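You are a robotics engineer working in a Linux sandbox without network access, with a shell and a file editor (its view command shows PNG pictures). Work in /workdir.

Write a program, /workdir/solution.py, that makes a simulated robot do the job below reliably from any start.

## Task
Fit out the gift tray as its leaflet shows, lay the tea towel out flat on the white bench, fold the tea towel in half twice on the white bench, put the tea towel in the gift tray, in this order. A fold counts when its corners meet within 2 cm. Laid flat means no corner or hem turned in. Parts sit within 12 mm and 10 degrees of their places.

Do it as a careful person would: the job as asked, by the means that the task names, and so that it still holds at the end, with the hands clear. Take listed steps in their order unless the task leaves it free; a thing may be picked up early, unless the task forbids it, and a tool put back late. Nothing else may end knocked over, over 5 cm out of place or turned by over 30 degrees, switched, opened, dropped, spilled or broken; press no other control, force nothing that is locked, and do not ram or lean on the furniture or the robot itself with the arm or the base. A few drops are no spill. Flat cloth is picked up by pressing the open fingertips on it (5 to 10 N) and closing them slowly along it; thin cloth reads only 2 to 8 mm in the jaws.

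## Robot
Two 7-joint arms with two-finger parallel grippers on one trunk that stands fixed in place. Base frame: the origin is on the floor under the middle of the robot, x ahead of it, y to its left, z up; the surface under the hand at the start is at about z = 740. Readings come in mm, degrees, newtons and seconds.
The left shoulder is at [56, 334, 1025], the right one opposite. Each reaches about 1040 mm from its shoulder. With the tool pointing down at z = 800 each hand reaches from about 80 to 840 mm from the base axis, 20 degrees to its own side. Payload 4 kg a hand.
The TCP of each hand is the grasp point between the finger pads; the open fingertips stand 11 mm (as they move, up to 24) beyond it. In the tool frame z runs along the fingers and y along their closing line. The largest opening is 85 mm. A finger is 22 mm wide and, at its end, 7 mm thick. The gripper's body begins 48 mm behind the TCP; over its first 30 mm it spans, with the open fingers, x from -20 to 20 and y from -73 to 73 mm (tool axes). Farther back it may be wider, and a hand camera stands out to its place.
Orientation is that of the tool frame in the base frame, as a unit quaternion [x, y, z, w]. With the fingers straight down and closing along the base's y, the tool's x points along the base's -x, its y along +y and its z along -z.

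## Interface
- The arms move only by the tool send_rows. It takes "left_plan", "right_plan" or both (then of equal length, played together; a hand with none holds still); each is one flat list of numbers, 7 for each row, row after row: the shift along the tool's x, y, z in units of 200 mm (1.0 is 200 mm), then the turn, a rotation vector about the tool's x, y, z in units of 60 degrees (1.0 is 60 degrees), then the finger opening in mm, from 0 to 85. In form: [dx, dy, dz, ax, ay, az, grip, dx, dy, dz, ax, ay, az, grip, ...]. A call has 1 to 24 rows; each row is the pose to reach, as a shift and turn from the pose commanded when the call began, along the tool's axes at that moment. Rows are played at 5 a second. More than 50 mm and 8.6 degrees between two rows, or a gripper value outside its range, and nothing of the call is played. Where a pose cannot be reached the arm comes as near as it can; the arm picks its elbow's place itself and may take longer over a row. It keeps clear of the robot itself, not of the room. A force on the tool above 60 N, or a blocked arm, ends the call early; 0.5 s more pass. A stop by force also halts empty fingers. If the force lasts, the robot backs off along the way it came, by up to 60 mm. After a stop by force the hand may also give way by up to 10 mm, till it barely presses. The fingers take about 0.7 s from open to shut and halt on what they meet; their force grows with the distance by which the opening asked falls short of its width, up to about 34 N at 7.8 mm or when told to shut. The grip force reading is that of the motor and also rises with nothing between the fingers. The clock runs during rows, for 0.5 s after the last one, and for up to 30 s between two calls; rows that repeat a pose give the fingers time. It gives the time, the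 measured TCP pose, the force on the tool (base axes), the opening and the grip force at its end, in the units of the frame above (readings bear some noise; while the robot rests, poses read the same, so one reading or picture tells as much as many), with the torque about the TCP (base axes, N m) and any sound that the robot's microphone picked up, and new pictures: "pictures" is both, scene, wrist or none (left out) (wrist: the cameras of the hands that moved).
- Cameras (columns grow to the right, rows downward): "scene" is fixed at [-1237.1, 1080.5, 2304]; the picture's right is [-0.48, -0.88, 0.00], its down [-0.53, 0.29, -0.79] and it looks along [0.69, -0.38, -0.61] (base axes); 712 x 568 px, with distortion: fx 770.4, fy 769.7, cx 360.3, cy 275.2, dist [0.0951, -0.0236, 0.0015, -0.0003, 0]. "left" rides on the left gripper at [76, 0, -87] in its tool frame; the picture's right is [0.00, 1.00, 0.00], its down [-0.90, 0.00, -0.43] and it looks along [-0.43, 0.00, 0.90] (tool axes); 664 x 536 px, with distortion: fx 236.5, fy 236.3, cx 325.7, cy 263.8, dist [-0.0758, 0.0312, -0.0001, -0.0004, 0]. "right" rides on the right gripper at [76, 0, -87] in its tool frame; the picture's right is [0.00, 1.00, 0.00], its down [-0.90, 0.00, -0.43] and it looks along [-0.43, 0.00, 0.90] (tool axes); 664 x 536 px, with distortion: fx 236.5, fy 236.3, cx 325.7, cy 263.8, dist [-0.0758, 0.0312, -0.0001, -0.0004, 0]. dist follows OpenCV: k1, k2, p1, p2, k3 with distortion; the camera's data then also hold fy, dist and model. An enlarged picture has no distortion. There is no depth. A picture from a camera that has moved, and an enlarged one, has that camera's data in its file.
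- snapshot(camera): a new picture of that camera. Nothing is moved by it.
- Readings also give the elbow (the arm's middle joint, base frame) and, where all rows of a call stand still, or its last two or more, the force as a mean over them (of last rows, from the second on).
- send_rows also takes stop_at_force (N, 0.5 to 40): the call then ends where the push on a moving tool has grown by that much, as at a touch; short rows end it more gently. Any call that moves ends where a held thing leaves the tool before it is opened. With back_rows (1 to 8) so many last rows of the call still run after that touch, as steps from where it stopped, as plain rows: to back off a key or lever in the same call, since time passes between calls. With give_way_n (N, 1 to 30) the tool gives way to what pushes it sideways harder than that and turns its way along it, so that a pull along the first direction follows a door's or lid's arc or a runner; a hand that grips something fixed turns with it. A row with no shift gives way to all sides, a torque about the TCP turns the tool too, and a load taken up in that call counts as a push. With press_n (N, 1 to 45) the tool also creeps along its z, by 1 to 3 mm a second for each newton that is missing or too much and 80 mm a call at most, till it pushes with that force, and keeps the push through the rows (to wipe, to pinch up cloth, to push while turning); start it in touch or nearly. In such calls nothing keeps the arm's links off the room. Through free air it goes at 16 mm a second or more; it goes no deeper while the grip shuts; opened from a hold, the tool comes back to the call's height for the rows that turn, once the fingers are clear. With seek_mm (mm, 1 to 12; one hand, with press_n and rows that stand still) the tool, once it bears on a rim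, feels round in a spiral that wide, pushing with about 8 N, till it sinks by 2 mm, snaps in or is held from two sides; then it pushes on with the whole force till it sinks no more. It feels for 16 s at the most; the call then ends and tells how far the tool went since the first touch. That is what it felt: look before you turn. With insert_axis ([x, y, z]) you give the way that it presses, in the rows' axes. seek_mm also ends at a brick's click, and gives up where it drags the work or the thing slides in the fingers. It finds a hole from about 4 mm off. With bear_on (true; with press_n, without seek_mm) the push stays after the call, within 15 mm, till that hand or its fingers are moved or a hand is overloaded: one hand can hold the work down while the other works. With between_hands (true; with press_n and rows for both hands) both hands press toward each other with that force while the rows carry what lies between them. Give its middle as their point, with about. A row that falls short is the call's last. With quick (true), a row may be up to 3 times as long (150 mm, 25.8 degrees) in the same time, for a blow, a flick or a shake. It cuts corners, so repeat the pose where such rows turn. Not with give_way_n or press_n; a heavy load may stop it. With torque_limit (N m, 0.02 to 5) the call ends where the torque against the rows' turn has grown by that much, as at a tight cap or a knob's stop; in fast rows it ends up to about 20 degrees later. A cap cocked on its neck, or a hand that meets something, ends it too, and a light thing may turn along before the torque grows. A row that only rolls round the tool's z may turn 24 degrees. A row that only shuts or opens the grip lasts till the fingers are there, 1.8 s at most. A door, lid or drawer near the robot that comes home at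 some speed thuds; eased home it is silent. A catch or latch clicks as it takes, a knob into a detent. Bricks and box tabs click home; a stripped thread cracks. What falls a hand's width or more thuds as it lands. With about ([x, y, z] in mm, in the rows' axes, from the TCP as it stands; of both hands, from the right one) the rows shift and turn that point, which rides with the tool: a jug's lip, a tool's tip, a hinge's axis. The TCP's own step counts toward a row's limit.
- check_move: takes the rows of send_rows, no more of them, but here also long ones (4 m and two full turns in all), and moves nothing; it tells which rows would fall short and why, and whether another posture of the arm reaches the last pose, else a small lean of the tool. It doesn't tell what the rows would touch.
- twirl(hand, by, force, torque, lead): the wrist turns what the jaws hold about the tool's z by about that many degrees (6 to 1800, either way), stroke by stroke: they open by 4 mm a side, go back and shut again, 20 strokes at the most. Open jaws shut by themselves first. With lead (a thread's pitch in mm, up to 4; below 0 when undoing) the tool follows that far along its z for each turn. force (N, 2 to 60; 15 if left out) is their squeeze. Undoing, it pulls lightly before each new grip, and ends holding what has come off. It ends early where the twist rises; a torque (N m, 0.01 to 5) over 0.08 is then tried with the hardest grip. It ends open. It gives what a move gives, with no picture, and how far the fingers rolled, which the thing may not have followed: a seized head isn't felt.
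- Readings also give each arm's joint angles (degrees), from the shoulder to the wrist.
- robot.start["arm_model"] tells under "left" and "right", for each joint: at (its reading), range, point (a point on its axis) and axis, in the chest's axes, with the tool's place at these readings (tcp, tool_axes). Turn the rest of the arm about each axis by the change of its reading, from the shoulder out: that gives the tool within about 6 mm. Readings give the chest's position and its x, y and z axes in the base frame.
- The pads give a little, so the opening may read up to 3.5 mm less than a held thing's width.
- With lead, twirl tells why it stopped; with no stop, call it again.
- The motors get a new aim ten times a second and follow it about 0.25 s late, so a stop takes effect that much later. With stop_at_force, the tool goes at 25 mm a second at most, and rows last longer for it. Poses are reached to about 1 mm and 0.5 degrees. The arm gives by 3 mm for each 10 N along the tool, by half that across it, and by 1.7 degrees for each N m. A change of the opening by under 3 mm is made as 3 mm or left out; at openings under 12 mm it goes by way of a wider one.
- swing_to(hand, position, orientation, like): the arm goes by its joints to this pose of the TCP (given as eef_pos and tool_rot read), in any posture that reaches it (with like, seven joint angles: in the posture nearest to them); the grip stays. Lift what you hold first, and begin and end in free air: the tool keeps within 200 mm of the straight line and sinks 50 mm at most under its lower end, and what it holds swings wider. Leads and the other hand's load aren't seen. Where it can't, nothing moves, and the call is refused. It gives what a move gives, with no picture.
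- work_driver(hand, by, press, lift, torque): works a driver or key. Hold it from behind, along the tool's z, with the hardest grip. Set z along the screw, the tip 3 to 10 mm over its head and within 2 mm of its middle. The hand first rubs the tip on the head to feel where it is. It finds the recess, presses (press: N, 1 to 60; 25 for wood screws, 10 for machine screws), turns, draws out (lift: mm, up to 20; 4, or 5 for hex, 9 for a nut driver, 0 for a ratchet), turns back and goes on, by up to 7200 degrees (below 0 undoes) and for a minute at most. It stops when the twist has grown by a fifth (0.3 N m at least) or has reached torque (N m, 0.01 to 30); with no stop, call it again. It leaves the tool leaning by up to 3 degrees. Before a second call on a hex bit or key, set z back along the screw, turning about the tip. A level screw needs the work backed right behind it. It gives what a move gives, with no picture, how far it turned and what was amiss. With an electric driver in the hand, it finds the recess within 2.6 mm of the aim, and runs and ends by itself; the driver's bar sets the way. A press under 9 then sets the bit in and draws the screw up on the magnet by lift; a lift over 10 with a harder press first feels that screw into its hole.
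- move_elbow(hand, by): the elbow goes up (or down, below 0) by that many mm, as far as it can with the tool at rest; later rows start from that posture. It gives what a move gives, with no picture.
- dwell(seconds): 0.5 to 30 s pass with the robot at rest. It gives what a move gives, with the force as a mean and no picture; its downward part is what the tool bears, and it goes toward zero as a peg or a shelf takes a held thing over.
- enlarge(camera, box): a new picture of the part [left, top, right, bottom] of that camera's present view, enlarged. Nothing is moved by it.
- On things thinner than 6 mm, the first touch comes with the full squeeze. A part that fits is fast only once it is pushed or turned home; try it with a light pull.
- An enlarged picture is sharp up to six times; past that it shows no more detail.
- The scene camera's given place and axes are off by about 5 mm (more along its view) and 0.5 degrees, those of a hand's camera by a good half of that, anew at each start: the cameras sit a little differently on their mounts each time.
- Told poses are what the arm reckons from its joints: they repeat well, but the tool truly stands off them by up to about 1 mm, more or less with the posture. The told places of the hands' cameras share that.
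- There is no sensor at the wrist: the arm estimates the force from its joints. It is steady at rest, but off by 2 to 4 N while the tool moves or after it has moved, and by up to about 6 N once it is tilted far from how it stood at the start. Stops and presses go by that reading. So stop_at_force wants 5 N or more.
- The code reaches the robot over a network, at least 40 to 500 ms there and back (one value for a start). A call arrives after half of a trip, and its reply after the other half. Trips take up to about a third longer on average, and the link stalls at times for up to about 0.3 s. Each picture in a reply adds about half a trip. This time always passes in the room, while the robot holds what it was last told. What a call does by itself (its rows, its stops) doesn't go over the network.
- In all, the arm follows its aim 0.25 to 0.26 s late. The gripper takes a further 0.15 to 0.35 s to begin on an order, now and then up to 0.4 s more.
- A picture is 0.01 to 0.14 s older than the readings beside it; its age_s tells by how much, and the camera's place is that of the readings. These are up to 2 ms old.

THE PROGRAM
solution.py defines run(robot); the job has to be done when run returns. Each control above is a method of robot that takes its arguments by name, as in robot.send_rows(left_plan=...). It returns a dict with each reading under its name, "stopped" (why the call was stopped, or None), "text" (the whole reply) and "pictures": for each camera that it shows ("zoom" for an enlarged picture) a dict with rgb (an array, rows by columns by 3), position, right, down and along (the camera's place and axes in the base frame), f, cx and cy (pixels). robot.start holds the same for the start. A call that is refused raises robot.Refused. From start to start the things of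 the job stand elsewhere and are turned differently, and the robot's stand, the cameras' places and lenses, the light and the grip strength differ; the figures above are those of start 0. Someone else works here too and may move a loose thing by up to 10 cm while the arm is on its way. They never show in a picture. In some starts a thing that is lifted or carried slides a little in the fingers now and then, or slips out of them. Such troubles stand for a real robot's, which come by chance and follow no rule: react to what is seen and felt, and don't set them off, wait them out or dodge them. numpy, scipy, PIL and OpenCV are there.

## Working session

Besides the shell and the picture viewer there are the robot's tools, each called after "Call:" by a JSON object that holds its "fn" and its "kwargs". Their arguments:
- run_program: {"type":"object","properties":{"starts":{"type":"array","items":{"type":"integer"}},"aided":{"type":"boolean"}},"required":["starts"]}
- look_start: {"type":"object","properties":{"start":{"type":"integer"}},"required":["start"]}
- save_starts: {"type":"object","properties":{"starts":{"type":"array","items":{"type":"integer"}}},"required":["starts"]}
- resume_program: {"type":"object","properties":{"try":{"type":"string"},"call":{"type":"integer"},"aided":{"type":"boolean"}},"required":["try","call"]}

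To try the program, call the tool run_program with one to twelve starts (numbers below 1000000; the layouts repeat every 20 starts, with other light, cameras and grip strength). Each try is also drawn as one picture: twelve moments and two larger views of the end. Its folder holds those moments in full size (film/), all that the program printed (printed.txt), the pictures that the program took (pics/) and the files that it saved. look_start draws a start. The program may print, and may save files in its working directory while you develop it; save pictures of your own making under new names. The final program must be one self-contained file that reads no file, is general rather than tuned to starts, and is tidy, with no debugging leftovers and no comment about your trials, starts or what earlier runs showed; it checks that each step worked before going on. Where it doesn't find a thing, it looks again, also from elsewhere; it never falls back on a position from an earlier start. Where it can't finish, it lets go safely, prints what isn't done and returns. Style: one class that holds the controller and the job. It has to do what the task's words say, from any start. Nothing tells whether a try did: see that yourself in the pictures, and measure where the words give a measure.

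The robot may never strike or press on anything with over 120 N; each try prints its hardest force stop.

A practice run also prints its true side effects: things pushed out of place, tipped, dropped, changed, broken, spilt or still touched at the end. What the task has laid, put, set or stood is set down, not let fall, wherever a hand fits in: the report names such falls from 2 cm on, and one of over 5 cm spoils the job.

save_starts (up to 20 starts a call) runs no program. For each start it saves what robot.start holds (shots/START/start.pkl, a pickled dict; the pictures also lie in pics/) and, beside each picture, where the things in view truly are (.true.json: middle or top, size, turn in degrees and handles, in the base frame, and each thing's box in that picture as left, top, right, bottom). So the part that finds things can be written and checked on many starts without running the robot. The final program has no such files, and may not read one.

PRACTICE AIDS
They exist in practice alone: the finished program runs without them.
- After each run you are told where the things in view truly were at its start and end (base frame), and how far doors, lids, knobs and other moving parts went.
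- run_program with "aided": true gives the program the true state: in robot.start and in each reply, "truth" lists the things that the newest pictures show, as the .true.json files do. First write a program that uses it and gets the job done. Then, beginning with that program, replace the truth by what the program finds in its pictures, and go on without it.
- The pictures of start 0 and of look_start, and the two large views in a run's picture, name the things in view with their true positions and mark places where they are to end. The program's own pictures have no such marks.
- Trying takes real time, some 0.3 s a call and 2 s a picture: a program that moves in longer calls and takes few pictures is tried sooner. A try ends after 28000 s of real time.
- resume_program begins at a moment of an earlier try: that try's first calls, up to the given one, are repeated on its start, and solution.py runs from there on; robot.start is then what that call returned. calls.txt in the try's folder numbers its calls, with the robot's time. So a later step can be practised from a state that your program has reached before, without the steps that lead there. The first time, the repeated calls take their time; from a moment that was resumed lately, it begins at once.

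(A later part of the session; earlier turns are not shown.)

```bash
cd /workdir; ls; ls dev dev/p; wc -l dev/p/*.py dev/dbg.py dev/f4.py; ls runs | tail -20
```

```text
dev
pics
runs
shots
solution.py
start0
v
dev:
base.py
cam.py
caps.py
dbg.py
e1.py
e10.py
e11.py
e12.py
e13.py
e14.py
e15.py
e16.py
e17.py
e18.py
e19.py
e2.py
e20.py
e21.py
e3.py
e4.py
e5.py
e6.py
e7.py
e8.py
e9.py
f1.py
f2.py
f3.py
f4.py
f5.py
job.py
kin.py
last.sh
lk.py
mk.sh
mont.py
orth.py
p
sim.py
t1.py
t10.py
t11.py
t12.py
t13.py
t14.py
t15.py
t2.py
t3.py
t4.py
t5.py
t6.py
t7.py
t8.py
t9.py
vis.py

dev/p:
0head.py
1move.py
2tray.py
3towel.py
  399 dev/p/0head.py
  105 dev/p/1move.py
  196 dev/p/2tray.py
  285 dev/p/3towel.py
   78 dev/dbg.py
   36 dev/f4.py
 1099 total
040_start0
040_start1
040_start12
040_start16
040_start3
040_start5
041_start3
042_start3
043_start0
043_start1
043_start12
043_start15
043_start17
043_start2
043_start3
043_start4
043_start5
043_start6
043_start8
043_start9
```

```bash
cd /workdir/dev; cat p/0head.py p/1move.py
```

```text
"""Fits out the gift tray, then spreads the tea towel, folds it twice and lays it in the tray.

Lengths are in mm and angles in degrees, in the robot's base frame.
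"""
import cv2
import numpy as np
from scipy import ndimage
from scipy.optimize import least_squares
from scipy.spatial.transform import Rotation

UP = np.array([0.0, 0.0, 1.0])
HANDS = ('left', 'right')
SIDE = {'left': 1, 'right': -1}
SHOULDER = {'left': np.array([60.0, 330.0, 1025.0]), 'right': np.array([60.0, -330.0, 1025.0])}
UPPER_ARM, FOREARM, HAND = 421.0, 314.0, 310.0
TIP = 23.5
CAMERA = np.array([76.0, 0.0, -87.0])
VIEW, WIDE, CLOSE, BROAD = (160, 0, 500, 290), (180, 0, 664, 290), (190, 20, 470, 290), (120, 0, 532, 290)

BENCH = 740.0
TRAY, TRAY_FLOOR, RIM, SLOT = 264.0, 744.0, 770.0, 70.0
DIVIDER, PART_HEIGHT, BOX_WIDTH, PART_TOP = 263.0, 42.0, 50.0, 787.0
# The leaflet's boxes in its order: length, place along the narrow bay, and where the bay has room to lower it.
BOXES = {'pink': (110.0, 76.0, (55.0, 102.5)), 'blue': (75.0, -17.5, (-40.0, 102.5)), 'yellow': (65.0, -92.0, (-90.0, 104.0))}
BOX_ROW = 104.5
TOWEL, STRIPE, MIDDLE = (313.0, 433.0), 18.0, 229.0
# Warmth and greenness against the white bench.
HUE = {'pink': (0.03, -0.11), 'blue': (-0.22, -0.02), 'yellow': (0.24, 0.075)}


class Stuck(Exception):
    """A step can't be finished."""


def vec(*parts):
    return np.hstack(parts).astype(float)


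def unit(v):
    return np.asarray(v, float) / max(np.linalg.norm(v), 1e-9)


def heading(degrees):
    return vec(np.cos(np.radians(degrees)), np.sin(np.radians(degrees)))


def bearing(v):
    return np.degrees(np.arctan2(v[1], v[0]))


def wrapped(angle, middle=0.0, period=360.0):
    return middle + (angle - middle + period / 2) % period - period / 2


def turned(vector):
    return Rotation.from_rotvec(vector, degrees=True).as_matrix()


def downward(yaw, lean=0.0, roll=0.0):
    """Tool axes for fingers pointing down; lean tips them about their closing line, roll along it."""
    return Rotation.from_euler('ZYX', [yaw, 180 - lean, roll], degrees=True).as_matrix()


def pose(tip, yaw, lean=0.0, roll=0.0):
    """Tool pose that puts the shut fingertips at tip."""
    axes = downward(yaw, lean, roll)
    return vec(tip) - TIP * axes[:, 2], axes


def camera_pose(place, z, yaw):
    return vec(place, z) - downward(yaw) @ CAMERA, downward(yaw)


PARKED = {'left': pose((350, 680, 1050), 180), 'right': pose((420, -400, 1000), 180)}


def strain(hand, at, axes):
    """How far a pose lies outside of what the arm reaches at ease with its elbow up; 0 inside."""
    wrist = at - HAND * axes[:, 2] - SHOULDER[hand]
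    line, span = unit(wrist), np.clip(np.linalg.norm(wrist), 285, 702)
    foot = (UPPER_ARM ** 2 - FOREARM ** 2 + span ** 2) / (2 * span)
    elbow = foot * line + np.sqrt(UPPER_ARM ** 2 - foot ** 2) * unit(UP - line[2] * line)
    bend = np.degrees(np.arccos(np.clip(unit(wrist - elbow) @ axes[:, 2], -1, 1)))
    return abs(np.linalg.norm(wrist) - span) + max(0, 70 - elbow[:2] @ unit(wrist[:2])) / 3 + 2 * max(0, bend - 104)


def easiest(hand, poses):
    """The first of the poses that is reached at ease, or else the least strained."""
    tried = []
    for candidate in poses:
        tried.append((strain(hand, *candidate), candidate))
        if not tried[-1][0]:
            break
    return min(tried, key=lambda entry: entry[0])[1]


def twist(hand, at, axes):
    """How far the wrist is turned from the middle of its range."""
    return wrapped(bearing(axes[:, 0]) - bearing(at - SHOULDER[hand]))


def turn_between(hand, start, goal):
    """The turn about the vertical, the way round that the wrist can go, and the tilt left over in the tool's axes."""
    yaw = np.subtract(*[bearing(at - SHOULDER[hand]) + twist(hand, at, axes) for at, axes, _ in (goal, start)])
    yaw = wrapped(yaw) if abs(wrapped(yaw)) < 45 else yaw
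    return yaw, Rotation.from_matrix(start[1].T @ turned(-yaw * UP) @ goal[1]).as_rotvec(degrees=True)


def reaching(hand, tip, yaw, roll=0.0, pivot=None):
    """Like pose, but tilted about the tip or a pivot, to or from the shoulder, by as little as the arm needs."""
    at, axes = pose(tip, yaw, 0, roll)
    pivot = vec(tip if pivot is None else pivot)
    hinge = vec(heading(bearing(at - SHOULDER[hand]) - 90), 0)
    tilts = (turned(tilt * hinge) for tilt in sorted(range(-50, 71), key=abs))
    return easiest(hand, ((pivot + tilt @ (at - pivot), tilt @ axes) for tilt in tilts))


def leaning(hand, tip, yaw, wanted=0.0):
    """Like reaching, but with both fingertips at one height wherever that can be done."""
    level = easiest(hand, (pose(tip, yaw, lean) for lean in sorted(range(-35, 36), key=lambda lean: abs(lean - wanted))))
    return level if strain(hand, *level) < 5 else reaching(hand, tip, yaw)


def scooping(hand, edge, opening):
    """Pose, rolled far over, that puts the outer edge of the lower fingertip at edge."""
    axes = downward(180, 0, 50)
    beyond = np.interp(opening, (0, 20, 40, 60), (TIP, 22.8, 21, 17.7))
    return edge - beyond * axes[:, 2] + np.sign(axes[2, 1]) * (opening / 2 + 7) * axes[:, 1], axes, opening


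def lift(points, z):
    points = np.asarray(points, float)
    return np.concatenate([points, np.full(points.shape[:-1] + (1,), float(z))], -1)


def raster(centre, half, step):
    """Places on a grid round centre, x along the rows and y along the columns."""
    lines = [c + np.arange(-h, h + 1e-6, step) for c, h in zip(centre, np.broadcast_to(half, 2))]
    return np.stack(np.meshgrid(*lines, indexing='ij'), -1)


def project(pic, points):
    rays = points - pic['position']
    depth = np.maximum(rays @ pic['along'], 1e-3)
    x, y = rays @ pic['right'] / depth, rays @ pic['down'] / depth
    if 'dist' in pic:
        k1, k2, p1, p2, k3 = pic['dist']
        r2 = np.minimum(x * x + y * y, 4.0)
        scale = 1 + k1 * r2 + k2 * r2 ** 2 + k3 * r2 ** 3
        x, y = x * scale + 2 * p1 * x * y + p2 * (r2 + 2 * x * x), y * scale + p1 * (r2 + 2 * y * y) + 2 * p2 * x * y
    return np.stack([pic['f'] * x + pic['cx'], pic.get('fy', pic['f']) * y + pic['cy']], -1)


def sample(pic, places, z):
    """The picture's colours at a 2-D array of places; nan where they are out of view or behind the fingers."""
    uv = project(pic, lift(places, z)).astype(np.float32)
    rgb = cv2.remap(pic['rgb'].astype(np.float32), uv[..., 0], uv[..., 1], cv2.INTER_LINEAR)
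    rows, columns = pic['rgb'].shape[:2]
    fingers = VIEW[3] if 'dist' in pic else rows - 1
    rgb[(uv < 0).any(-1) | (uv[..., 0] > columns - 1) | (uv[..., 1] > fingers)] = np.nan
    return rgb


def tints(pic, places, z, blur=0):
    """Warmth, greenness and lightness, as log ratios to the bench."""
    rgb = sample(pic, places, z)
    logs, clipped = np.log(rgb + 4) - pic['white'], rgb > 252
    least = np.where(clipped, logs, -np.inf).max(-1, keepdims=True)
    sound = np.where(clipped, -np.inf, logs).max(-1, keepdims=True)
    logs = np.where(clipped, np.maximum(logs, np.where(np.isfinite(sound), sound, least)), logs)
    tint = np.float32(logs @ np.array([[1, -0.5, 1 / 3], [0, 1, 1 / 3], [-1, -0.5, 1 / 3]]))
    return cv2.GaussianBlur(tint, (0, 0), blur) if blur else tint


def bench_colour(pic):
    """The logarithms of the commonest bright colour in a wide view."""
    rgb = cv2.GaussianBlur(sample(pic, raster(pic['position'][:2], 450, 4), BENCH), (0, 0), 0.8).reshape(-1, 3)
    rgb = rgb[np.isfinite(rgb[:, 0])]
    level = np.percentile(rgb.mean(1), 70)
    logs = np.log(rgb[(rgb.mean(1) > 0.72 * level) & (rgb.max(1) <= max(250, np.percentile(rgb.max(1), 40)))] + 4)
    hues = logs - logs.mean(1, keepdims=True)
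    white = np.median(hues, 0)
    for radius in (0.045, 0.03, 0.018, 0.018):
        away = np.linalg.norm(hues - white, axis=1)
        white = np.median(hues[away <= max(radius, away.min())], 0)
    return white + np.log(level + 4)


def likeness(tint, name, spread):
    hue = vec(HUE[name])
    depth = np.clip(tint[..., :2] @ hue / (hue @ hue), 1, 1.5)
    away = np.linalg.norm(tint[..., :2] - depth[..., None] * hue, axis=-1) / spread
    return np.nan_to_num(np.exp(-away ** 2) * (tint[..., 2] > -0.8))


def beige(tint):
    return np.nan_to_num(np.clip((tint[..., 0] - 0.035) / 0.06, 0, 1) * (tint[..., 1] > -0.03) * (tint[..., 2] > -0.9))


def purple(tint):
    return (tint[..., 1] < -0.16) & (tint[..., 0] < 0.0)


def best_rectangle(score, places, size, angles, rim, gap):
    """The rectangle with the most score just inside its outline and the least outside: contrast, centre, angle."""
    step = places[1, 0, 0] - places[0, 0, 0]
    around = raster((0, 0), step * np.ceil((np.hypot(*size) / 2 + rim + gap) / step), step)
    best = (-1.0, None, None)
    for angle in angles:
        out = np.maximum(np.abs(around @ heading(angle)) - size[0] / 2, np.abs(around @ heading(angle + 90)) - size[1] / 2)
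        inner, outer = (out <= 0) & (out > -rim), (out > gap) & (out <= gap + rim)
        match = cv2.filter2D(np.float32(score), -1, np.float32(inner / inner.sum() - outer / outer.sum()),
                             borderType=cv2.BORDER_CONSTANT)
        index = np.unravel_index(np.argmax(match), match.shape)
        if match[index] > best[0]:
            best = (float(match[index]), places[index], float(angle))
    return best


def outline(pic, centre, angle, size, z, span, pieces, strength):
    """Rows of x, y and side: where the colour's slope is strongest across each piece of a rectangle's sides."""
    found = []
    across = np.arange(-span - 2, span + 2.01, 0.25)
    for side in range(4):
        out, along = heading(angle + 90 * side), heading(angle + 90 * side + 90)
        middle = centre + out * size[side % 2] / 2
        cuts = np.linspace(-1, 1, pieces + 1) * (size[1 - side % 2] / 2 - span - 2)
        for a, b in zip(cuts, cuts[1:]):
            places = middle + np.linspace(a, b, 40)[:, None, None] * along + across[:, None] * out
            slope = ndimage.gaussian_filter1d(np.median(tints(pic, places, z), 0), 3, axis=0, order=1)[8:-8]
            if np.isfinite(slope).all() and strength(slope).max() > 1:
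                found.append((*(middle + (a + b) / 2 * along + across[8 + np.argmax(strength(slope))] * out), side))
    return np.array(found).reshape(-1, 3)


def misfit(points, sides, angle, size):
    """How far points, given from a rectangle's centre, lie outside their sides."""
    sides = sides.astype(int)
    out = np.array([heading(angle + 90 * side) for side in range(4)])[sides]
    return (points * out).sum(1) - np.asarray(size)[sides % 2] / 2


def corrected(pic, fix):
    """The picture with its camera shifted and turned along its own axes."""
    frame = np.column_stack([pic['right'], pic['down'], pic['along']])
    right, down, along = (frame @ turned(fix[3:])).T
    return dict(pic, position=pic['position'] + frame @ fix[:3], right=right, down=down, along=along)


def fit_rim(pic, centre, angle, whole):
    """Fits the inner edge of the tray's rim, all of it or only round the wide bay: centre, angle, edge points."""
    start = vec(centre, angle)
    for span in (16, 7, 3):
        points = outline(pic, centre, angle, (TRAY, TRAY), RIM, span, 6,
                         lambda slope: -slope[:, 0] * slope[:, 2].clip(0) / 4e-5)
        if not whole:
            points = points[(points[:, :2] - centre) @ heading(angle + 90) < SLOT - 15]

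        def errors(x):
            return vec(misfit(points[:, :2] - x[:2], points[:, 2], x[2], (x[3], x[3])), (x[:3] - start) / 50,
                       (x[3] - TRAY) * (0.02 if whole else 2))
        fit = least_squares(errors, vec(centre, angle, TRAY), loss='cauchy')
        centre, angle = fit.x[:2], fit.x[2]
    return centre, angle, points[np.abs(fit.fun[:-4]) < 1.5]


def calibrate(pics, centre, angle):
    """The camera's error on its mount, from views of the tray's rim at several turns of the hand."""
    rays = []
    for pic in pics:
        centre, angle, points = fit_rim(pic, centre, angle, True)
        frame = np.column_stack([pic['right'], pic['down'], pic['along']])
        rays.append(((lift(points[:, :2], RIM) - pic['position']) @ frame, points[:, 2]))

    def errors(x):
        parts = [x[:3] / 6, x[3:6] / 0.6]
        for pic, (local, sides) in zip(pics, rays):
            true = corrected(pic, x[:6])
            ways = local @ np.array([true['right'], true['down'], true['along']])
            hits = true['position'] + ways * (RIM - true['position'][2]) / ways[:, 2:]
            parts.append(misfit(hits[:, :2] - x[6:8], sides, x[8], (TRAY, TRAY)))
        return np.concatenate(parts)
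    fit = least_squares(errors, vec(np.zeros(6), centre, angle), loss='soft_l1')
    return fit.x[:6], fit.x[6:8], fit.x[8], np.sum(np.abs(fit.fun[6:]) < 1)


def spot_box(pic, colour, places, z, allowed=True):
    tint = tints(pic, places, z, 0.6)
    reach = int(8 / (places[1, 0, 0] - places[0, 0, 0])) | 1
    score = ndimage.grey_closing(likeness(tint, colour, 0.085), reach) * allowed
    return best_rectangle(score, places, (BOXES[colour][0], BOX_WIDTH), range(0, 180, 6), 10, 2)


def fit_lid(pic, centre, angle, size, z):
    """Fits a box's top in space: its middle, its axes and the share of its outline that was seen to fit."""
    seen = size
    for span in (7, 3):
        points = outline(pic, centre, angle, seen, z, span, 4, lambda slope: np.linalg.norm(slope * (4, 6, 1), axis=1) / 0.012)
        fit = least_squares(lambda x: vec(misfit(points[:, :2] - x[:2], points[:, 2], x[2], x[3:]),
                                          (x - vec(centre, angle, seen)) / 30),
                            vec(centre, angle, seen), loss='cauchy')
        centre, angle, seen = fit.x[:2], fit.x[2], fit.x[3:]
    rays = lift(points[:, :2], z) - pic['position']

    def errors(x):
        axes = Rotation.from_euler('ZYX', x[3:], degrees=True).as_matrix()
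        hits = pic['position'] + rays * ((x[:3] - pic['position']) @ axes[:, 2] / (rays @ axes[:, 2]))[:, None]
        return vec(misfit(((hits - x[:3]) @ axes)[:, :2], points[:, 2], 0, size), (x[:3] - vec(centre, z)) / 150, x[4:] / 40)
    fit = least_squares(errors, vec(centre, z, angle, 0, 0), loss='cauchy', f_scale=0.4)
    sides = np.bincount(points[np.abs(fit.fun[:-5]) < 0.8, 2].astype(int), minlength=4)
    return fit.x[:3], Rotation.from_euler('ZYX', fit.x[3:], degrees=True).as_matrix(), sides.sum() / 16 * (sides.min() > 1)


def fit_divider(pic, centre, angle):
    """Fits the top edge of the standing divider, seen from above: centre, angle and length."""
    along, across = heading(angle), heading(angle + 90)
    s, t = np.arange(-175, 175, 0.5), np.arange(-25, 25.1, 0.25)
    card = purple(tints(pic, centre + s[:, None, None] * along + t[:, None] * across, PART_TOP))
    labels, count = ndimage.label(ndimage.binary_closing(card, np.ones((9, 1))))
    if not count:
        return centre, angle, 0.0
    blob = labels == 1 + np.argmax([rows.stop - rows.start for rows, _ in ndimage.find_objects(labels)])
    rows = np.flatnonzero(blob.any(1))
    middles = blob[rows] @ t / blob[rows].sum(1)
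    offset, slope = least_squares(lambda x: x[0] + x[1] * s[rows] - middles, (0, 0), loss='cauchy', f_scale=0.5).x
    middle = (s[rows[0]] + s[rows[-1]]) / 2
    return centre + middle * along + (offset + slope * middle) * across, angle + np.degrees(slope), s[rows[-1]] - s[rows[0]]


def straight_edge(slope):
    """Strength of every straight line across the columns, by its slant and its row in the middle column."""
    slants = np.arange(-0.4, 0.401, 0.01)
    rows, columns = np.indices(slope.shape)
    return slants, np.array([ndimage.map_coordinates(slope, (rows + slant * (columns - columns.mean()), columns), order=1).mean(1)
                             for slant in slants])


def towel_in(pic, places, allowed, z=BENCH + 3):
    """The places that the towel covers, and the pieces of its stripes, longest first."""
    tint = tints(pic, places, z, 0.8)
    cream, green = tint[..., 0] + 0.7 * tint[..., 1], (tint[..., 1] > 0.17) & (tint[..., 0] < 0.25) & (tint[..., 2] > -1.1)
    cloth = ((cream > 0.04) & (cream < 0.25) & (tint[..., 2] > -0.8) | purple(tint) | green) & allowed
    cloth = ndimage.binary_opening(ndimage.binary_fill_holes(ndimage.binary_closing(cloth, iterations=2)), np.ones((4, 4)))
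    labels, count = ndimage.label(cloth)
    printed = np.bincount(labels[purple(tint) | green], minlength=count + 1)[1:]
    if printed.max(initial=0) < 100:
        return np.empty((0, 2)), []
    cloth = labels == 1 + np.argmax(printed)
    stripes = purple(tint) & cloth
    leaves = ndimage.distance_transform_edt(stripes) > 5
    labels, count = ndimage.label(ndimage.binary_dilation(stripes & ~ndimage.binary_dilation(leaves, iterations=6), iterations=3))
    pieces = [places[(labels == k + 1) & stripes] for k in range(count)]
    return places[cloth], sorted(pieces, key=extent, reverse=True)


def ends(points):
    """The two points that lie farthest apart, the one with the greater y first."""
    hull = cv2.convexHull(np.float32(points))[:, 0]
    pair = np.unravel_index(np.argmax(np.linalg.norm(hull[:, None] - hull, axis=-1)), (len(hull), len(hull)))
    return sorted(hull[list(pair)].astype(float), key=lambda point: -point[1])


def extent(points):
    return np.linalg.norm(np.subtract(*ends(points)))


def near(points, place, radius):
    return points[np.linalg.norm(points - place, axis=1) < radius]


def stripe_corner(cloth, stripe, end):
    """The corner at a stripe's end, with the bearings from it along the stripe and across the towel."""
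    centre = near(stripe, end, 45).mean(0)
    along = bearing(centre - near(stripe, end, 14).mean(0))
    across = along + 90 * np.sign(heading(along + 90) @ (near(cloth, centre, 70).mean(0) - centre) + 1e-6)
    return centre + (end - centre) @ heading(along) * heading(along) - STRIPE * heading(across), along, across


def outermost(cloth, stripes, way):
    """The corner that sticks out farthest at that bearing, with the bearings of its hems."""
    point = cloth[np.argmax(cloth @ heading(way))]
    for stripe in stripes:
        for end in ends(stripe):
            if extent(stripe) > 30 and np.linalg.norm(end - point) < 32:
                corner = stripe_corner(cloth, stripe, end)
                if np.linalg.norm(corner[0] - point) < 16:
                    return corner
    inward = bearing(near(cloth, point, 55).mean(0) - point)
    return point, inward - 45, inward + 45


def oblong(cloth):
    """The least rectangle round the cloth: middle, size along x and y, turn, and the widest gap at its corners."""
    turn = wrapped(cv2.minAreaRect(np.float32(cloth))[2], 0, 90)
    axes = np.array([heading(turn), heading(turn + 90)])
    local = cloth @ axes.T
    low, high = np.percentile(local, (0.3, 99.7), axis=0)
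    gap = max(np.linalg.norm(local - (x, y), axis=1).min() for x in (low[0], high[0]) for y in (low[1], high[1]))
    return (low + high) / 2 @ axes, high - low, turn, gap


class GiftJob:
    """Controls the two arms and does the job."""

    def __init__(self, robot):
        self.robot = robot
        self.at, self.axes, self.white, self.yaw = {}, {}, {}, {}
        self.read(robot.start)
        self.grip = {hand: min(85.0, self.width(hand)) for hand in HANDS}
        self.fix = {hand: np.zeros(6) for hand in HANDS}
        self.tray, self.skew = None, 0.0
        self.edge = self.side = self.board = self.foot = None

    # Moving

    def read(self, reply):
        self.reply = reply
        for hand in HANDS:
            self.at[hand] = vec(reply[hand + '_eef_pos'])
            self.axes[hand] = Rotation.from_quat(reply[hand + '_tool_rot']).as_matrix()
        return reply

    def tip(self, hand):
        return self.at[hand] + TIP * self.axes[hand][:, 2]

    def width(self, hand):
        return self.reply[hand + '_grip_width']

    def shifted(self, hand, shift, grip=None):
        return self.at[hand] + shift, self.axes[hand], self.grip[hand] if grip is None else grip

    def play(self, paths, **options):
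        """Sends rows of (position, axes, opening) for each hand; tells whether all of them were played."""
        count = max(len(path) for path in paths.values())
        paths = {hand: list(path) + [path[-1]] * (count - len(path)) for hand, path in paths.items()}
        for first in range(0, count, 24):
            plans = {}
            for hand, path in paths.items():
                rows, back = [], self.axes[hand].T
                for at, axes, grip in path[first:first + 24]:
                    turn = Rotation.from_matrix(back @ axes).as_rotvec(degrees=True)
                    rows += [*(back @ (at - self.at[hand]) / 200), *(turn / 60), grip]
                    self.grip[hand] = grip
                plans[hand + '_plan'] = [float(value) for value in rows]
            if self.read(self.robot.send_rows(pictures='none', **plans, **options))['stopped']:
                return False
            last = min(first + 23, count - 1)
            if 'press_n' not in options and any(np.linalg.norm(self.at[h] - paths[h][last][0]) > 8 for h in paths):
                return False
        return True

    def move(self, ways, step=42.0, rest=0, **options):
        """Moves the hands together along straight lines through their (position, axes[, opening]) waypoints."""
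        paths = {hand: [] for hand in ways}
        now = {hand: self.shifted(hand, 0) for hand in ways}
        for k in range(max(len(way) for way in ways.values())):
            goal = {hand: (*way[min(k, len(way) - 1)], now[hand][2])[:3] for hand, way in ways.items()}
            turns = {hand: turn_between(hand, now[hand], goal[hand]) for hand in ways}
            count = 1 + int(max(max(np.linalg.norm(goal[hand][0] - now[hand][0]) / step,
                                    (abs(yaw) + np.linalg.norm(tilt)) / 7.5) for hand, (yaw, tilt) in turns.items()))
            for hand, (yaw, tilt) in turns.items():
                at, axes, _ = now[hand]
                paths[hand] += [(at + s * (goal[hand][0] - at), turned(s * yaw * UP) @ axes @ turned(s * tilt), goal[hand][2])
                                for s in np.linspace(0, 1, count + 1)[1:]]
            now = goal
        return self.play({hand: path + path[-1:] * rest for hand, path in paths.items()}, **options)

    def go(self, hand, *waypoints, **options):
        return self.move({hand: waypoints}, **options)

    def swing(self, hand, at, axes):
        """Goes to a pose by the joints, into the posture with the elbow up."""
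        like = vec(SIDE[hand] * -bearing(at - SHOULDER[hand]), 20, 0, 90, 0, 70, SIDE[hand] * -twist(hand, at, axes))
        if hand == 'left':
            like += (-25, 5, -40, 10, 15, 0, -15)
        try:
            self.read(self.robot.swing_to(hand=hand, position=at.tolist(), like=like.tolist(),
                                          orientation=Rotation.from_matrix(axes).as_quat().tolist()))
        except self.robot.Refused:
            return self.go(hand, (at, axes))
        return np.linalg.norm(self.at[hand] - at) < 8

    def let_go(self, hand, opening):
        self.go(hand, *[self.shifted(hand, 0, opening)] * 2, self.shifted(hand, 80 * UP))

    # Looking

    def picture(self, hand, box=None):
        reply = self.robot.enlarge(camera=hand, box=list(box)) if box else self.robot.snapshot(camera=hand)
        pic = corrected(reply['pictures']['zoom' if box else hand], self.fix[hand])
        if hand not in self.white:
            self.white[hand] = bench_colour(pic)
        return dict(pic, white=self.white[hand])

    def view(self, place, z, yaw=180, box=None, hand='left'):
        """Takes a picture with that hand's camera above place, and puts right an arm that has got into a twist."""
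        at, axes = camera_pose(place, z, yaw)
        goal = reaching(hand, at + TIP * axes[:, 2], yaw, pivot=vec(place, BENCH))
        rise = max(0, min(z - 110, 890) - self.tip(hand)[2])
        arrived = self.go(hand, self.shifted(hand, UP * rise), (*goal, 85), rest=1)
        joints = self.reply[hand + '_joint angles']
        if z > 1000 and not (arrived and abs(joints[0]) < 110 and joints[1] > 5 and -100 < joints[2] < 25 + 45 * (hand == 'right')):
            self.swing(hand, *goal)
        return self.picture(hand, box)
```

```bash
cd /workdir/dev; cat p/3towel.py
```

```text
    # The towel's room on the bench

    def spot(self, x, y, height=0.0):
        """A place given from the bench's near edge and from the tray's side."""
        return vec(self.edge + x, self.side + y, BENCH + height)

    def over(self, hand):
        return self.tip(hand) - self.spot(0, 0)

    def depth(self, y):
        """How far it is from the near edge to the leaflet's foot."""
        return np.polyval(self.foot, y)

    def measure_bench(self):
        """Finds the tray's side, the bench's near edge and the parts board."""
        self.view_tray()
        self.side = max(self.in_tray(x, TRAY / 2 + 3, 0)[1] for x in (-TRAY / 2, TRAY / 2))
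        pic = self.view((self.tray[0], self.side + 300), 1200)
        places = raster((self.tray[0] - 150, self.side + 220), (170, 200), 1)
        lightness = np.median(np.nan_to_num(tints(pic, places, BENCH)[..., 2], nan=-2), axis=1)
        self.edge = places[np.argmax(lightness > np.percentile(lightness, 70) - 0.25), 0, 0]
        places = raster(self.spot(200, 450)[:2], (170, 200), 2)
        tint = tints(pic, places, BENCH + 6, 1)
        board = ndimage.binary_opening((tint[..., 2] < -0.55) & (tint[..., 0] < 0) & (tint[..., 1] > 0.02), iterations=3)
        self.board = places[board][:, 1].min(initial=self.side + 650) - self.side
        self.foot = vec(0, 290)

    def measure_leaflet(self, pic):
        places = raster(self.spot(330, 190)[:2], (130, 200), 2)
        groove = ndimage.gaussian_filter1d(tints(pic, places, BENCH)[..., 2], 1.0, axis=0, order=2)
        slants, lines = straight_edge(np.nan_to_num(groove).clip(0, 0.012) / 0.012)
        best = np.argmax(lines.max(1))
        row = np.argmax(lines[best] > 0.7 * lines.max())
        self.foot = vec(slants[best], 200 + 2 * row - 190 * slants[best]) if lines.max() > 0.35 else vec(0, 380)

    def look(self, hand='left', leaflet=False):
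        """Looks down on the bench for the towel: the places that it covers and its stripes."""
        if hand == 'left':
            self.park('right')
        for x, y, z in ((215, 225, 1140), (200, 150, 1200)):
            pic = self.view(self.spot(x, y - 70 * (hand == 'right'))[:2], z, 180, BROAD, hand)
            if leaflet:
                self.measure_leaflet(pic)
            places = raster(self.spot(190, 300)[:2], (190, 298), 1.5)
            cloth, stripes = towel_in(pic, places, places[..., 0] < self.edge + self.depth(places[..., 1] - self.side) + 4)
            if len(cloth):
                return cloth, stripes
        raise Stuck("the tea towel isn't on the bench")

    # Handling cloth

    def holding(self, hand):
        return self.grip[hand] == 0 and self.width(hand) > 0.8

    def hold(self, ways, roll=0.0, **options):
        """Takes the cloth through each hand's (x, y, height, yaw[, roll]) waypoints."""
        arrived = self.move({hand: [reaching(hand, self.spot(*point[:3]), *point[3:]) for point in way]
                             for hand, way in ways.items()}, **options)
        if not arrived or not all(map(self.holding, ways)):
            raise Stuck("the tea towel was lost on the way")

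    def touching(self, hand, place, yaw, height):
        """Pose with the fingertips that high above place, leaning away from the leaflet where it is near."""
        x, y = place - self.spot(0, 0)[:2]
        at, axes = leaning(hand, vec(place, BENCH + height), yaw, 20 * heading(yaw)[0] * (x > self.depth(y) - 110))
        return at + UP * 11 * abs(axes[2, 0]), axes

    def pinch(self, spots, opening=46):
        """Pinches up the cloth at each hand's (place, yaw); tells whether all hands hold it."""
        ways = {}
        for hand, (place, yaw) in spots.items():
            at, axes = self.touching(hand, place, yaw, 2)
            ways[hand] = [(at + 75 * UP, axes, opening), (at - 6 * axes[:, 2], axes)]
            self.yaw[hand] = yaw
        if self.move(ways):
            self.play({hand: [self.shifted(hand, 0, opening * share) for share in (1, 1, 1, 1, 0.75, 0.5, 0.25, 0, 0)]
                       for hand in spots}, press_n=7)
        return all(map(self.holding, spots))

    def pinch_corners(self, corners):
        """Pinches up each hand's corner with the fingers closing along one of its hems."""
        for inset, opening in ((36, 46), (44, 58)):
            spots = {}
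            for hand, (point, *hems) in corners.items():
                middle = 180 + bearing(point - SHOULDER[hand][:2])
                for closing, ridge in (hems, hems[::-1]):
                    spots[hand] = point + inset * heading(closing) + STRIPE * heading(ridge), wrapped(ridge, middle, 180)
                    if abs(self.touching(hand, *spots[hand], 2)[1][2, 1]) < 0.02:
                        break
            if self.pinch(spots, opening):
                return
            corners = {hand: corner for hand, corner in corners.items() if not self.holding(hand)}
            self.release(*corners)
        raise Stuck("a corner of the tea towel wasn't pinched up")

    def release(self, *hands, opening=36):
        self.move({hand: [self.shifted(hand, 0, opening)] * 2 + [self.shifted(hand, 15 * UP), self.shifted(hand, 90 * UP)]
                   for hand in hands})

    def put_down(self):
        """Sets down on the bench whatever the hands still hold, and takes them away."""
        self.move({hand: [self.shifted(hand, UP * max(0, 120 - self.over(hand)[2]), self.grip[hand] and 36)] for hand in HANDS})
        hands = [hand for hand in HANDS if self.holding(hand)]
        if 'right' not in hands:
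            self.park('right')
        if hands == ['right']:
            self.park('left')
        if hands:
            ys = {'left': 330, 'right': 100} if len(hands) > 1 else {'left': 260, 'right': 180}
            if len(hands) > 1:
                ys['left'] = min(330, 100 + np.linalg.norm(self.tip('left') - self.tip('right')))
            self.move({hand: [reaching(hand, self.spot(170, ys[hand], height), 180) for height in (300, 30)] for hand in hands})
            self.release(*hands)

    def wipe(self, strokes):
        """Draws the cloth along under shut fingertips, for each hand (from, to)."""
        ways = {}
        for hand, (start, end) in strokes.items():
            at, axes = self.touching(hand, end, 180, 2)
            at = at + vec(start - end, 0) - 8 * axes[:, 2]
            ways[hand] = [(at + 55 * UP, axes, 0), (at, axes)]
        if self.move(ways):
            count = 2 + int(max(np.linalg.norm(end - start) for start, end in strokes.values()) / 12)
            self.play({hand: [self.shifted(hand, vec(share * (end - start), 0)) for share in vec(0, 0, 0, np.linspace(0, 1, count))]
                       for hand, (start, end) in strokes.items()}, press_n=6)
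        self.move({hand: [self.shifted(hand, 80 * UP)] for hand in strokes})

    def stretch(self, most):
        """Draws the hands apart till the cloth between them is taut; tells how far apart they may be."""
        middle, line = (self.tip('left') + self.tip('right')) / 2, unit(self.tip('left') - self.tip('right'))
        pulls, span = [], self.apart()
        while True:
            pulls.append((vec(self.reply['right_wrist_force']) - self.reply['left_wrist_force']) @ line / 2)
            if pulls[-1] - min(pulls) > 2.7 or span > most or not all(map(self.holding, HANDS)):
                self.pulls = np.array(pulls)
                return span - 7
            span += 8
            self.move({hand: [self.shifted(hand, middle + SIDE[hand] * span / 2 * line - self.tip(hand))] for hand in HANDS}, rest=1)

    def apart(self):
        return np.linalg.norm(self.tip('left') - self.tip('right'))

    def lift_pair(self, x, y, height, turn, span):
        """Lifts the cloth in both hands and brings the line between them to that middle, turn and length."""
        ways = {}
        line = bearing(self.tip('left') - self.tip('right')) - 90
        for hand in HANDS:
            ways[hand] = [(*self.over(hand)[:2], 70, self.yaw[hand])]
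            self.yaw[hand] += turn - line
            ways[hand].append((*((x, y) + SIDE[hand] * span / 2 * heading(turn + 90)), height, self.yaw[hand]))
        self.hold(ways, rest=2)

    def draw_pair(self, way, y, turn, span):
        """Takes the middle of the line between the hands through (x, height) waypoints."""
        self.hold({hand: [(*((x, y) + SIDE[hand] * span / 2 * heading(turn + 90)), height, self.yaw[hand]) for x, height in way]
                   for hand in HANDS}, step=28)

    # Laying the towel out

    def trail(self):
        """Lets the towel hang from the left hand and draws it out along the bench."""
        (x, y, _), yaw, out = self.over('left'), self.yaw['left'], max(175, 420 - self.edge)
        self.hold({'left': [(x, y, 100, yaw), (out, 150, 330, yaw), (out, -40, 500, yaw)]}, rest=2)
        self.hold({'left': [(165, 560, 45, yaw), (165, 590, 35, yaw)]}, step=35)

    def unravel(self, cloth, stripes):
        """Works from a heap to holding the towel by the two corners of a long hem."""
        corner = outermost(cloth[cloth[:, 1] < self.side + self.board - 50], stripes, 225)
        for count in range(4):
            self.pinch_corners({'left': corner})
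            self.trail()
            corner = outermost(*self.look('right', leaflet=not count), 270)
            if np.linalg.norm(corner[0] - self.tip('left')[:2]) > 445 - 20 * count:
                break
            self.park('right')
            self.release('left')
        else:
            raise Stuck("no corner of the tea towel was found")
        self.pinch_corners({'right': corner})
        self.lift_pair(20, 265, 290, 8, self.apart() - 5)
        span, far = self.stretch(500), min(310, self.depth(25) - 25) - 33
        self.draw_pair([(20, 235), (70, 200), (far - 20, 45), (far, 28)], 30 + span / 2, 8, span)
        self.release('right')
        self.pinch_corners({'right': outermost(*self.look('right'), 215)})

    def lay_by_hem(self):
        """Lets the towel hang from its held hem, draws it over the near edge and wipes it back onto the bench."""
        far = min(320, self.depth(0), self.depth(430))
        self.lift_pair(far, MIDDLE, 330, 0, min(self.apart() - 5, 360))
        span = self.stretch(400)
        self.draw_pair([(far - 10, 295), (far - 80, 260), (10, 50), (-35, 25)], MIDDLE, 0, span)
        self.release(*HANDS, opening=40)
        cloth, _ = self.look()
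        strokes = {}
        for hand in HANDS:
            inward, y = vec(-15, -15 * SIDE[hand]), MIDDLE + SIDE[hand] * (TOWEL[1] / 2 + 2)
            corner = cloth[np.argmin(cloth @ inward)]
            strokes[hand] = (near(cloth, corner + inward, 14).mean(0), self.spot(min(322, self.depth(y) - 3), y)[:2] + inward)
        self.wipe(strokes)

    def spread(self):
        """Lays the towel out flat; gives the places that it covers."""
        for _ in range(4):
            cloth, stripes = self.look()
            _, size, _, gap = oblong(cloth)
            if np.abs(size - TOWEL).max() < 12 and gap < 10:
                return cloth
            try:
                if stripes and extent(stripes[0]) > 300 and ends(stripes[0])[0][1] < self.side + self.board + 5:
                    self.pinch_corners({hand: stripe_corner(cloth, stripes[0], end) for hand, end in zip(HANDS, ends(stripes[0]))})
                else:
                    self.unravel(cloth, stripes)
                self.lay_by_hem()
            except Stuck:
                self.put_down()
        raise Stuck("the tea towel isn't laid flat")

    # Folding the towel and putting it away

    def folded(self, size):
        """Looks at the folded towel; gives the places that it covers."""
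        cloth, _ = self.look()
        excess = oblong(cloth)[1] - size
        if excess.max() > 13 or excess.min() < -20:
            raise Stuck("the tea towel's corners don't meet")
        return cloth

    def fold_once(self, cloth):
        """Lifts the flat towel by the middles of its long hems and lays it down doubled."""
        middle, size, turn, _ = oblong(cloth)
        across = heading(turn) * (size[0] / 2 - 19)
        x, y = middle - across - SHOULDER['right'][:2]
        beyond = y - np.sqrt(695 ** 2 - x ** 2)
        if beyond > 0:
            starts = {hand: middle + SIDE[hand] * 0.85 * across - (0, 90) for hand in HANDS}
            self.wipe({hand: (start, start - (0, beyond + 5)) for hand, start in starts.items()})
            cloth, _ = self.look()
            middle, size, turn, _ = oblong(cloth[cloth[:, 1] > self.side + 120])
        middle = middle + heading(turn + 90) * (size[1] - TOWEL[1]) / 2
        if not self.pinch({hand: (middle + SIDE[hand] * heading(turn) * (size[0] / 2 - 19), 180 + turn) for hand in HANDS}):
            raise Stuck("the tea towel's hems weren't pinched up")
        x, y = middle - self.spot(0, 0)[:2]
        way = [(y, 60), (275, 245), (235, 200), (85, 60), (60, 12)]
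        self.hold({hand: [(x - 12 + SIDE[hand] * (size[0] / 2 - 18), y, z, 180) for y, z in way] for hand in HANDS}, step=25)
        self.move({hand: [self.shifted(hand, 0, 18), self.shifted(hand, vec(0, -10, 15)), self.shifted(hand, vec(0, -12, 110))]
                   for hand in HANDS})
        return self.folded((TOWEL[0], TOWEL[1] / 2))

    def fold_again(self, cloth):
        """Lifts the doubled towel by its middle line and lays it down with the new fold toward the tray."""
        middle, _, turn, _ = oblong(cloth)
        if not self.pinch({hand: (middle + SIDE[hand] * 82.5 * heading(turn + 90), 270 + turn) for hand in HANDS}):
            raise Stuck("the doubled tea towel wasn't pinched up")
        start, tray = vec(middle - self.spot(0, 0)[:2], turn), self.tray[0] - self.edge
        way = [(*(start + share * ((tray, 100, -90) - start)), 190, 0) for share in np.linspace(0, 1, 7)]
        way += [(tray, y, -90, z, 45) for y, z in ((380, 160), (380, 160), (260, 115), (180, 55), (130, 12))]
        self.hold({hand: [(*(vec(x, y) + SIDE[hand] * 84 * heading(turn + 90)), z, 270 + turn, roll) for x, y, turn, z, roll in way]
                   for hand in HANDS}, step=25, rest=1)
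        self.back_out(20, 8, 30)
        return self.folded((TOWEL[1] / 2, TOWEL[0] / 2))

    def back_out(self, opening, rise, back):
        self.move({hand: [self.shifted(hand, rise * UP, opening), self.shifted(hand, rise * UP - back * self.axes[hand][:, 2]),
                          self.shifted(hand, 60 * UP - 60 * self.axes[hand][:, 2])] for hand in HANDS})

    def stow(self, cloth):
        """Scoops the folded towel up by its last fold and lays it in the tray's wide bay."""
        middle, size, turn, _ = oblong(cloth)
        folds = {hand: middle + SIDE[hand] * 82 * heading(turn) - size[1] / 2 * heading(turn + 90) for hand in HANDS}

        def scoop(*steps):
            return {hand: [scooping(hand, vec(folds[hand] + (0, y), BENCH + z), opening) for y, z, opening in steps] for hand in HANDS}
        self.move(scoop((-12, 110, 46), (-12, 50, 46)), rest=1)
        self.move(scoop((-12, 1, 46)), step=15, rest=1)
        self.move(scoop((35, 0.5, 46)), step=10, rest=1)
        self.play(scoop(*[(35, 1, opening) for opening in (36, 26, 16, 0, 0)]))
        ways = {}
        for hand in HANDS:
            x, y = folds[hand] - self.spot(0, 0)[:2]
            ways[hand] = [(x, y + 60, 70, 180, 35), (x, y + 60, 205, 180, 10)]
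            for y, z, roll in ((175, 205, 10), (90, 170, 10), (-10, 110, 15), (-60, 65, 20), (-98, 22, 20)):
                ways[hand].append((*(self.in_tray(SIDE[hand] * 83, y, BENCH + z) - self.spot(0, 0)), 180 + self.skew, roll))
        self.hold(ways, step=25, rest=1)
        self.back_out(18, 4, 25)
```

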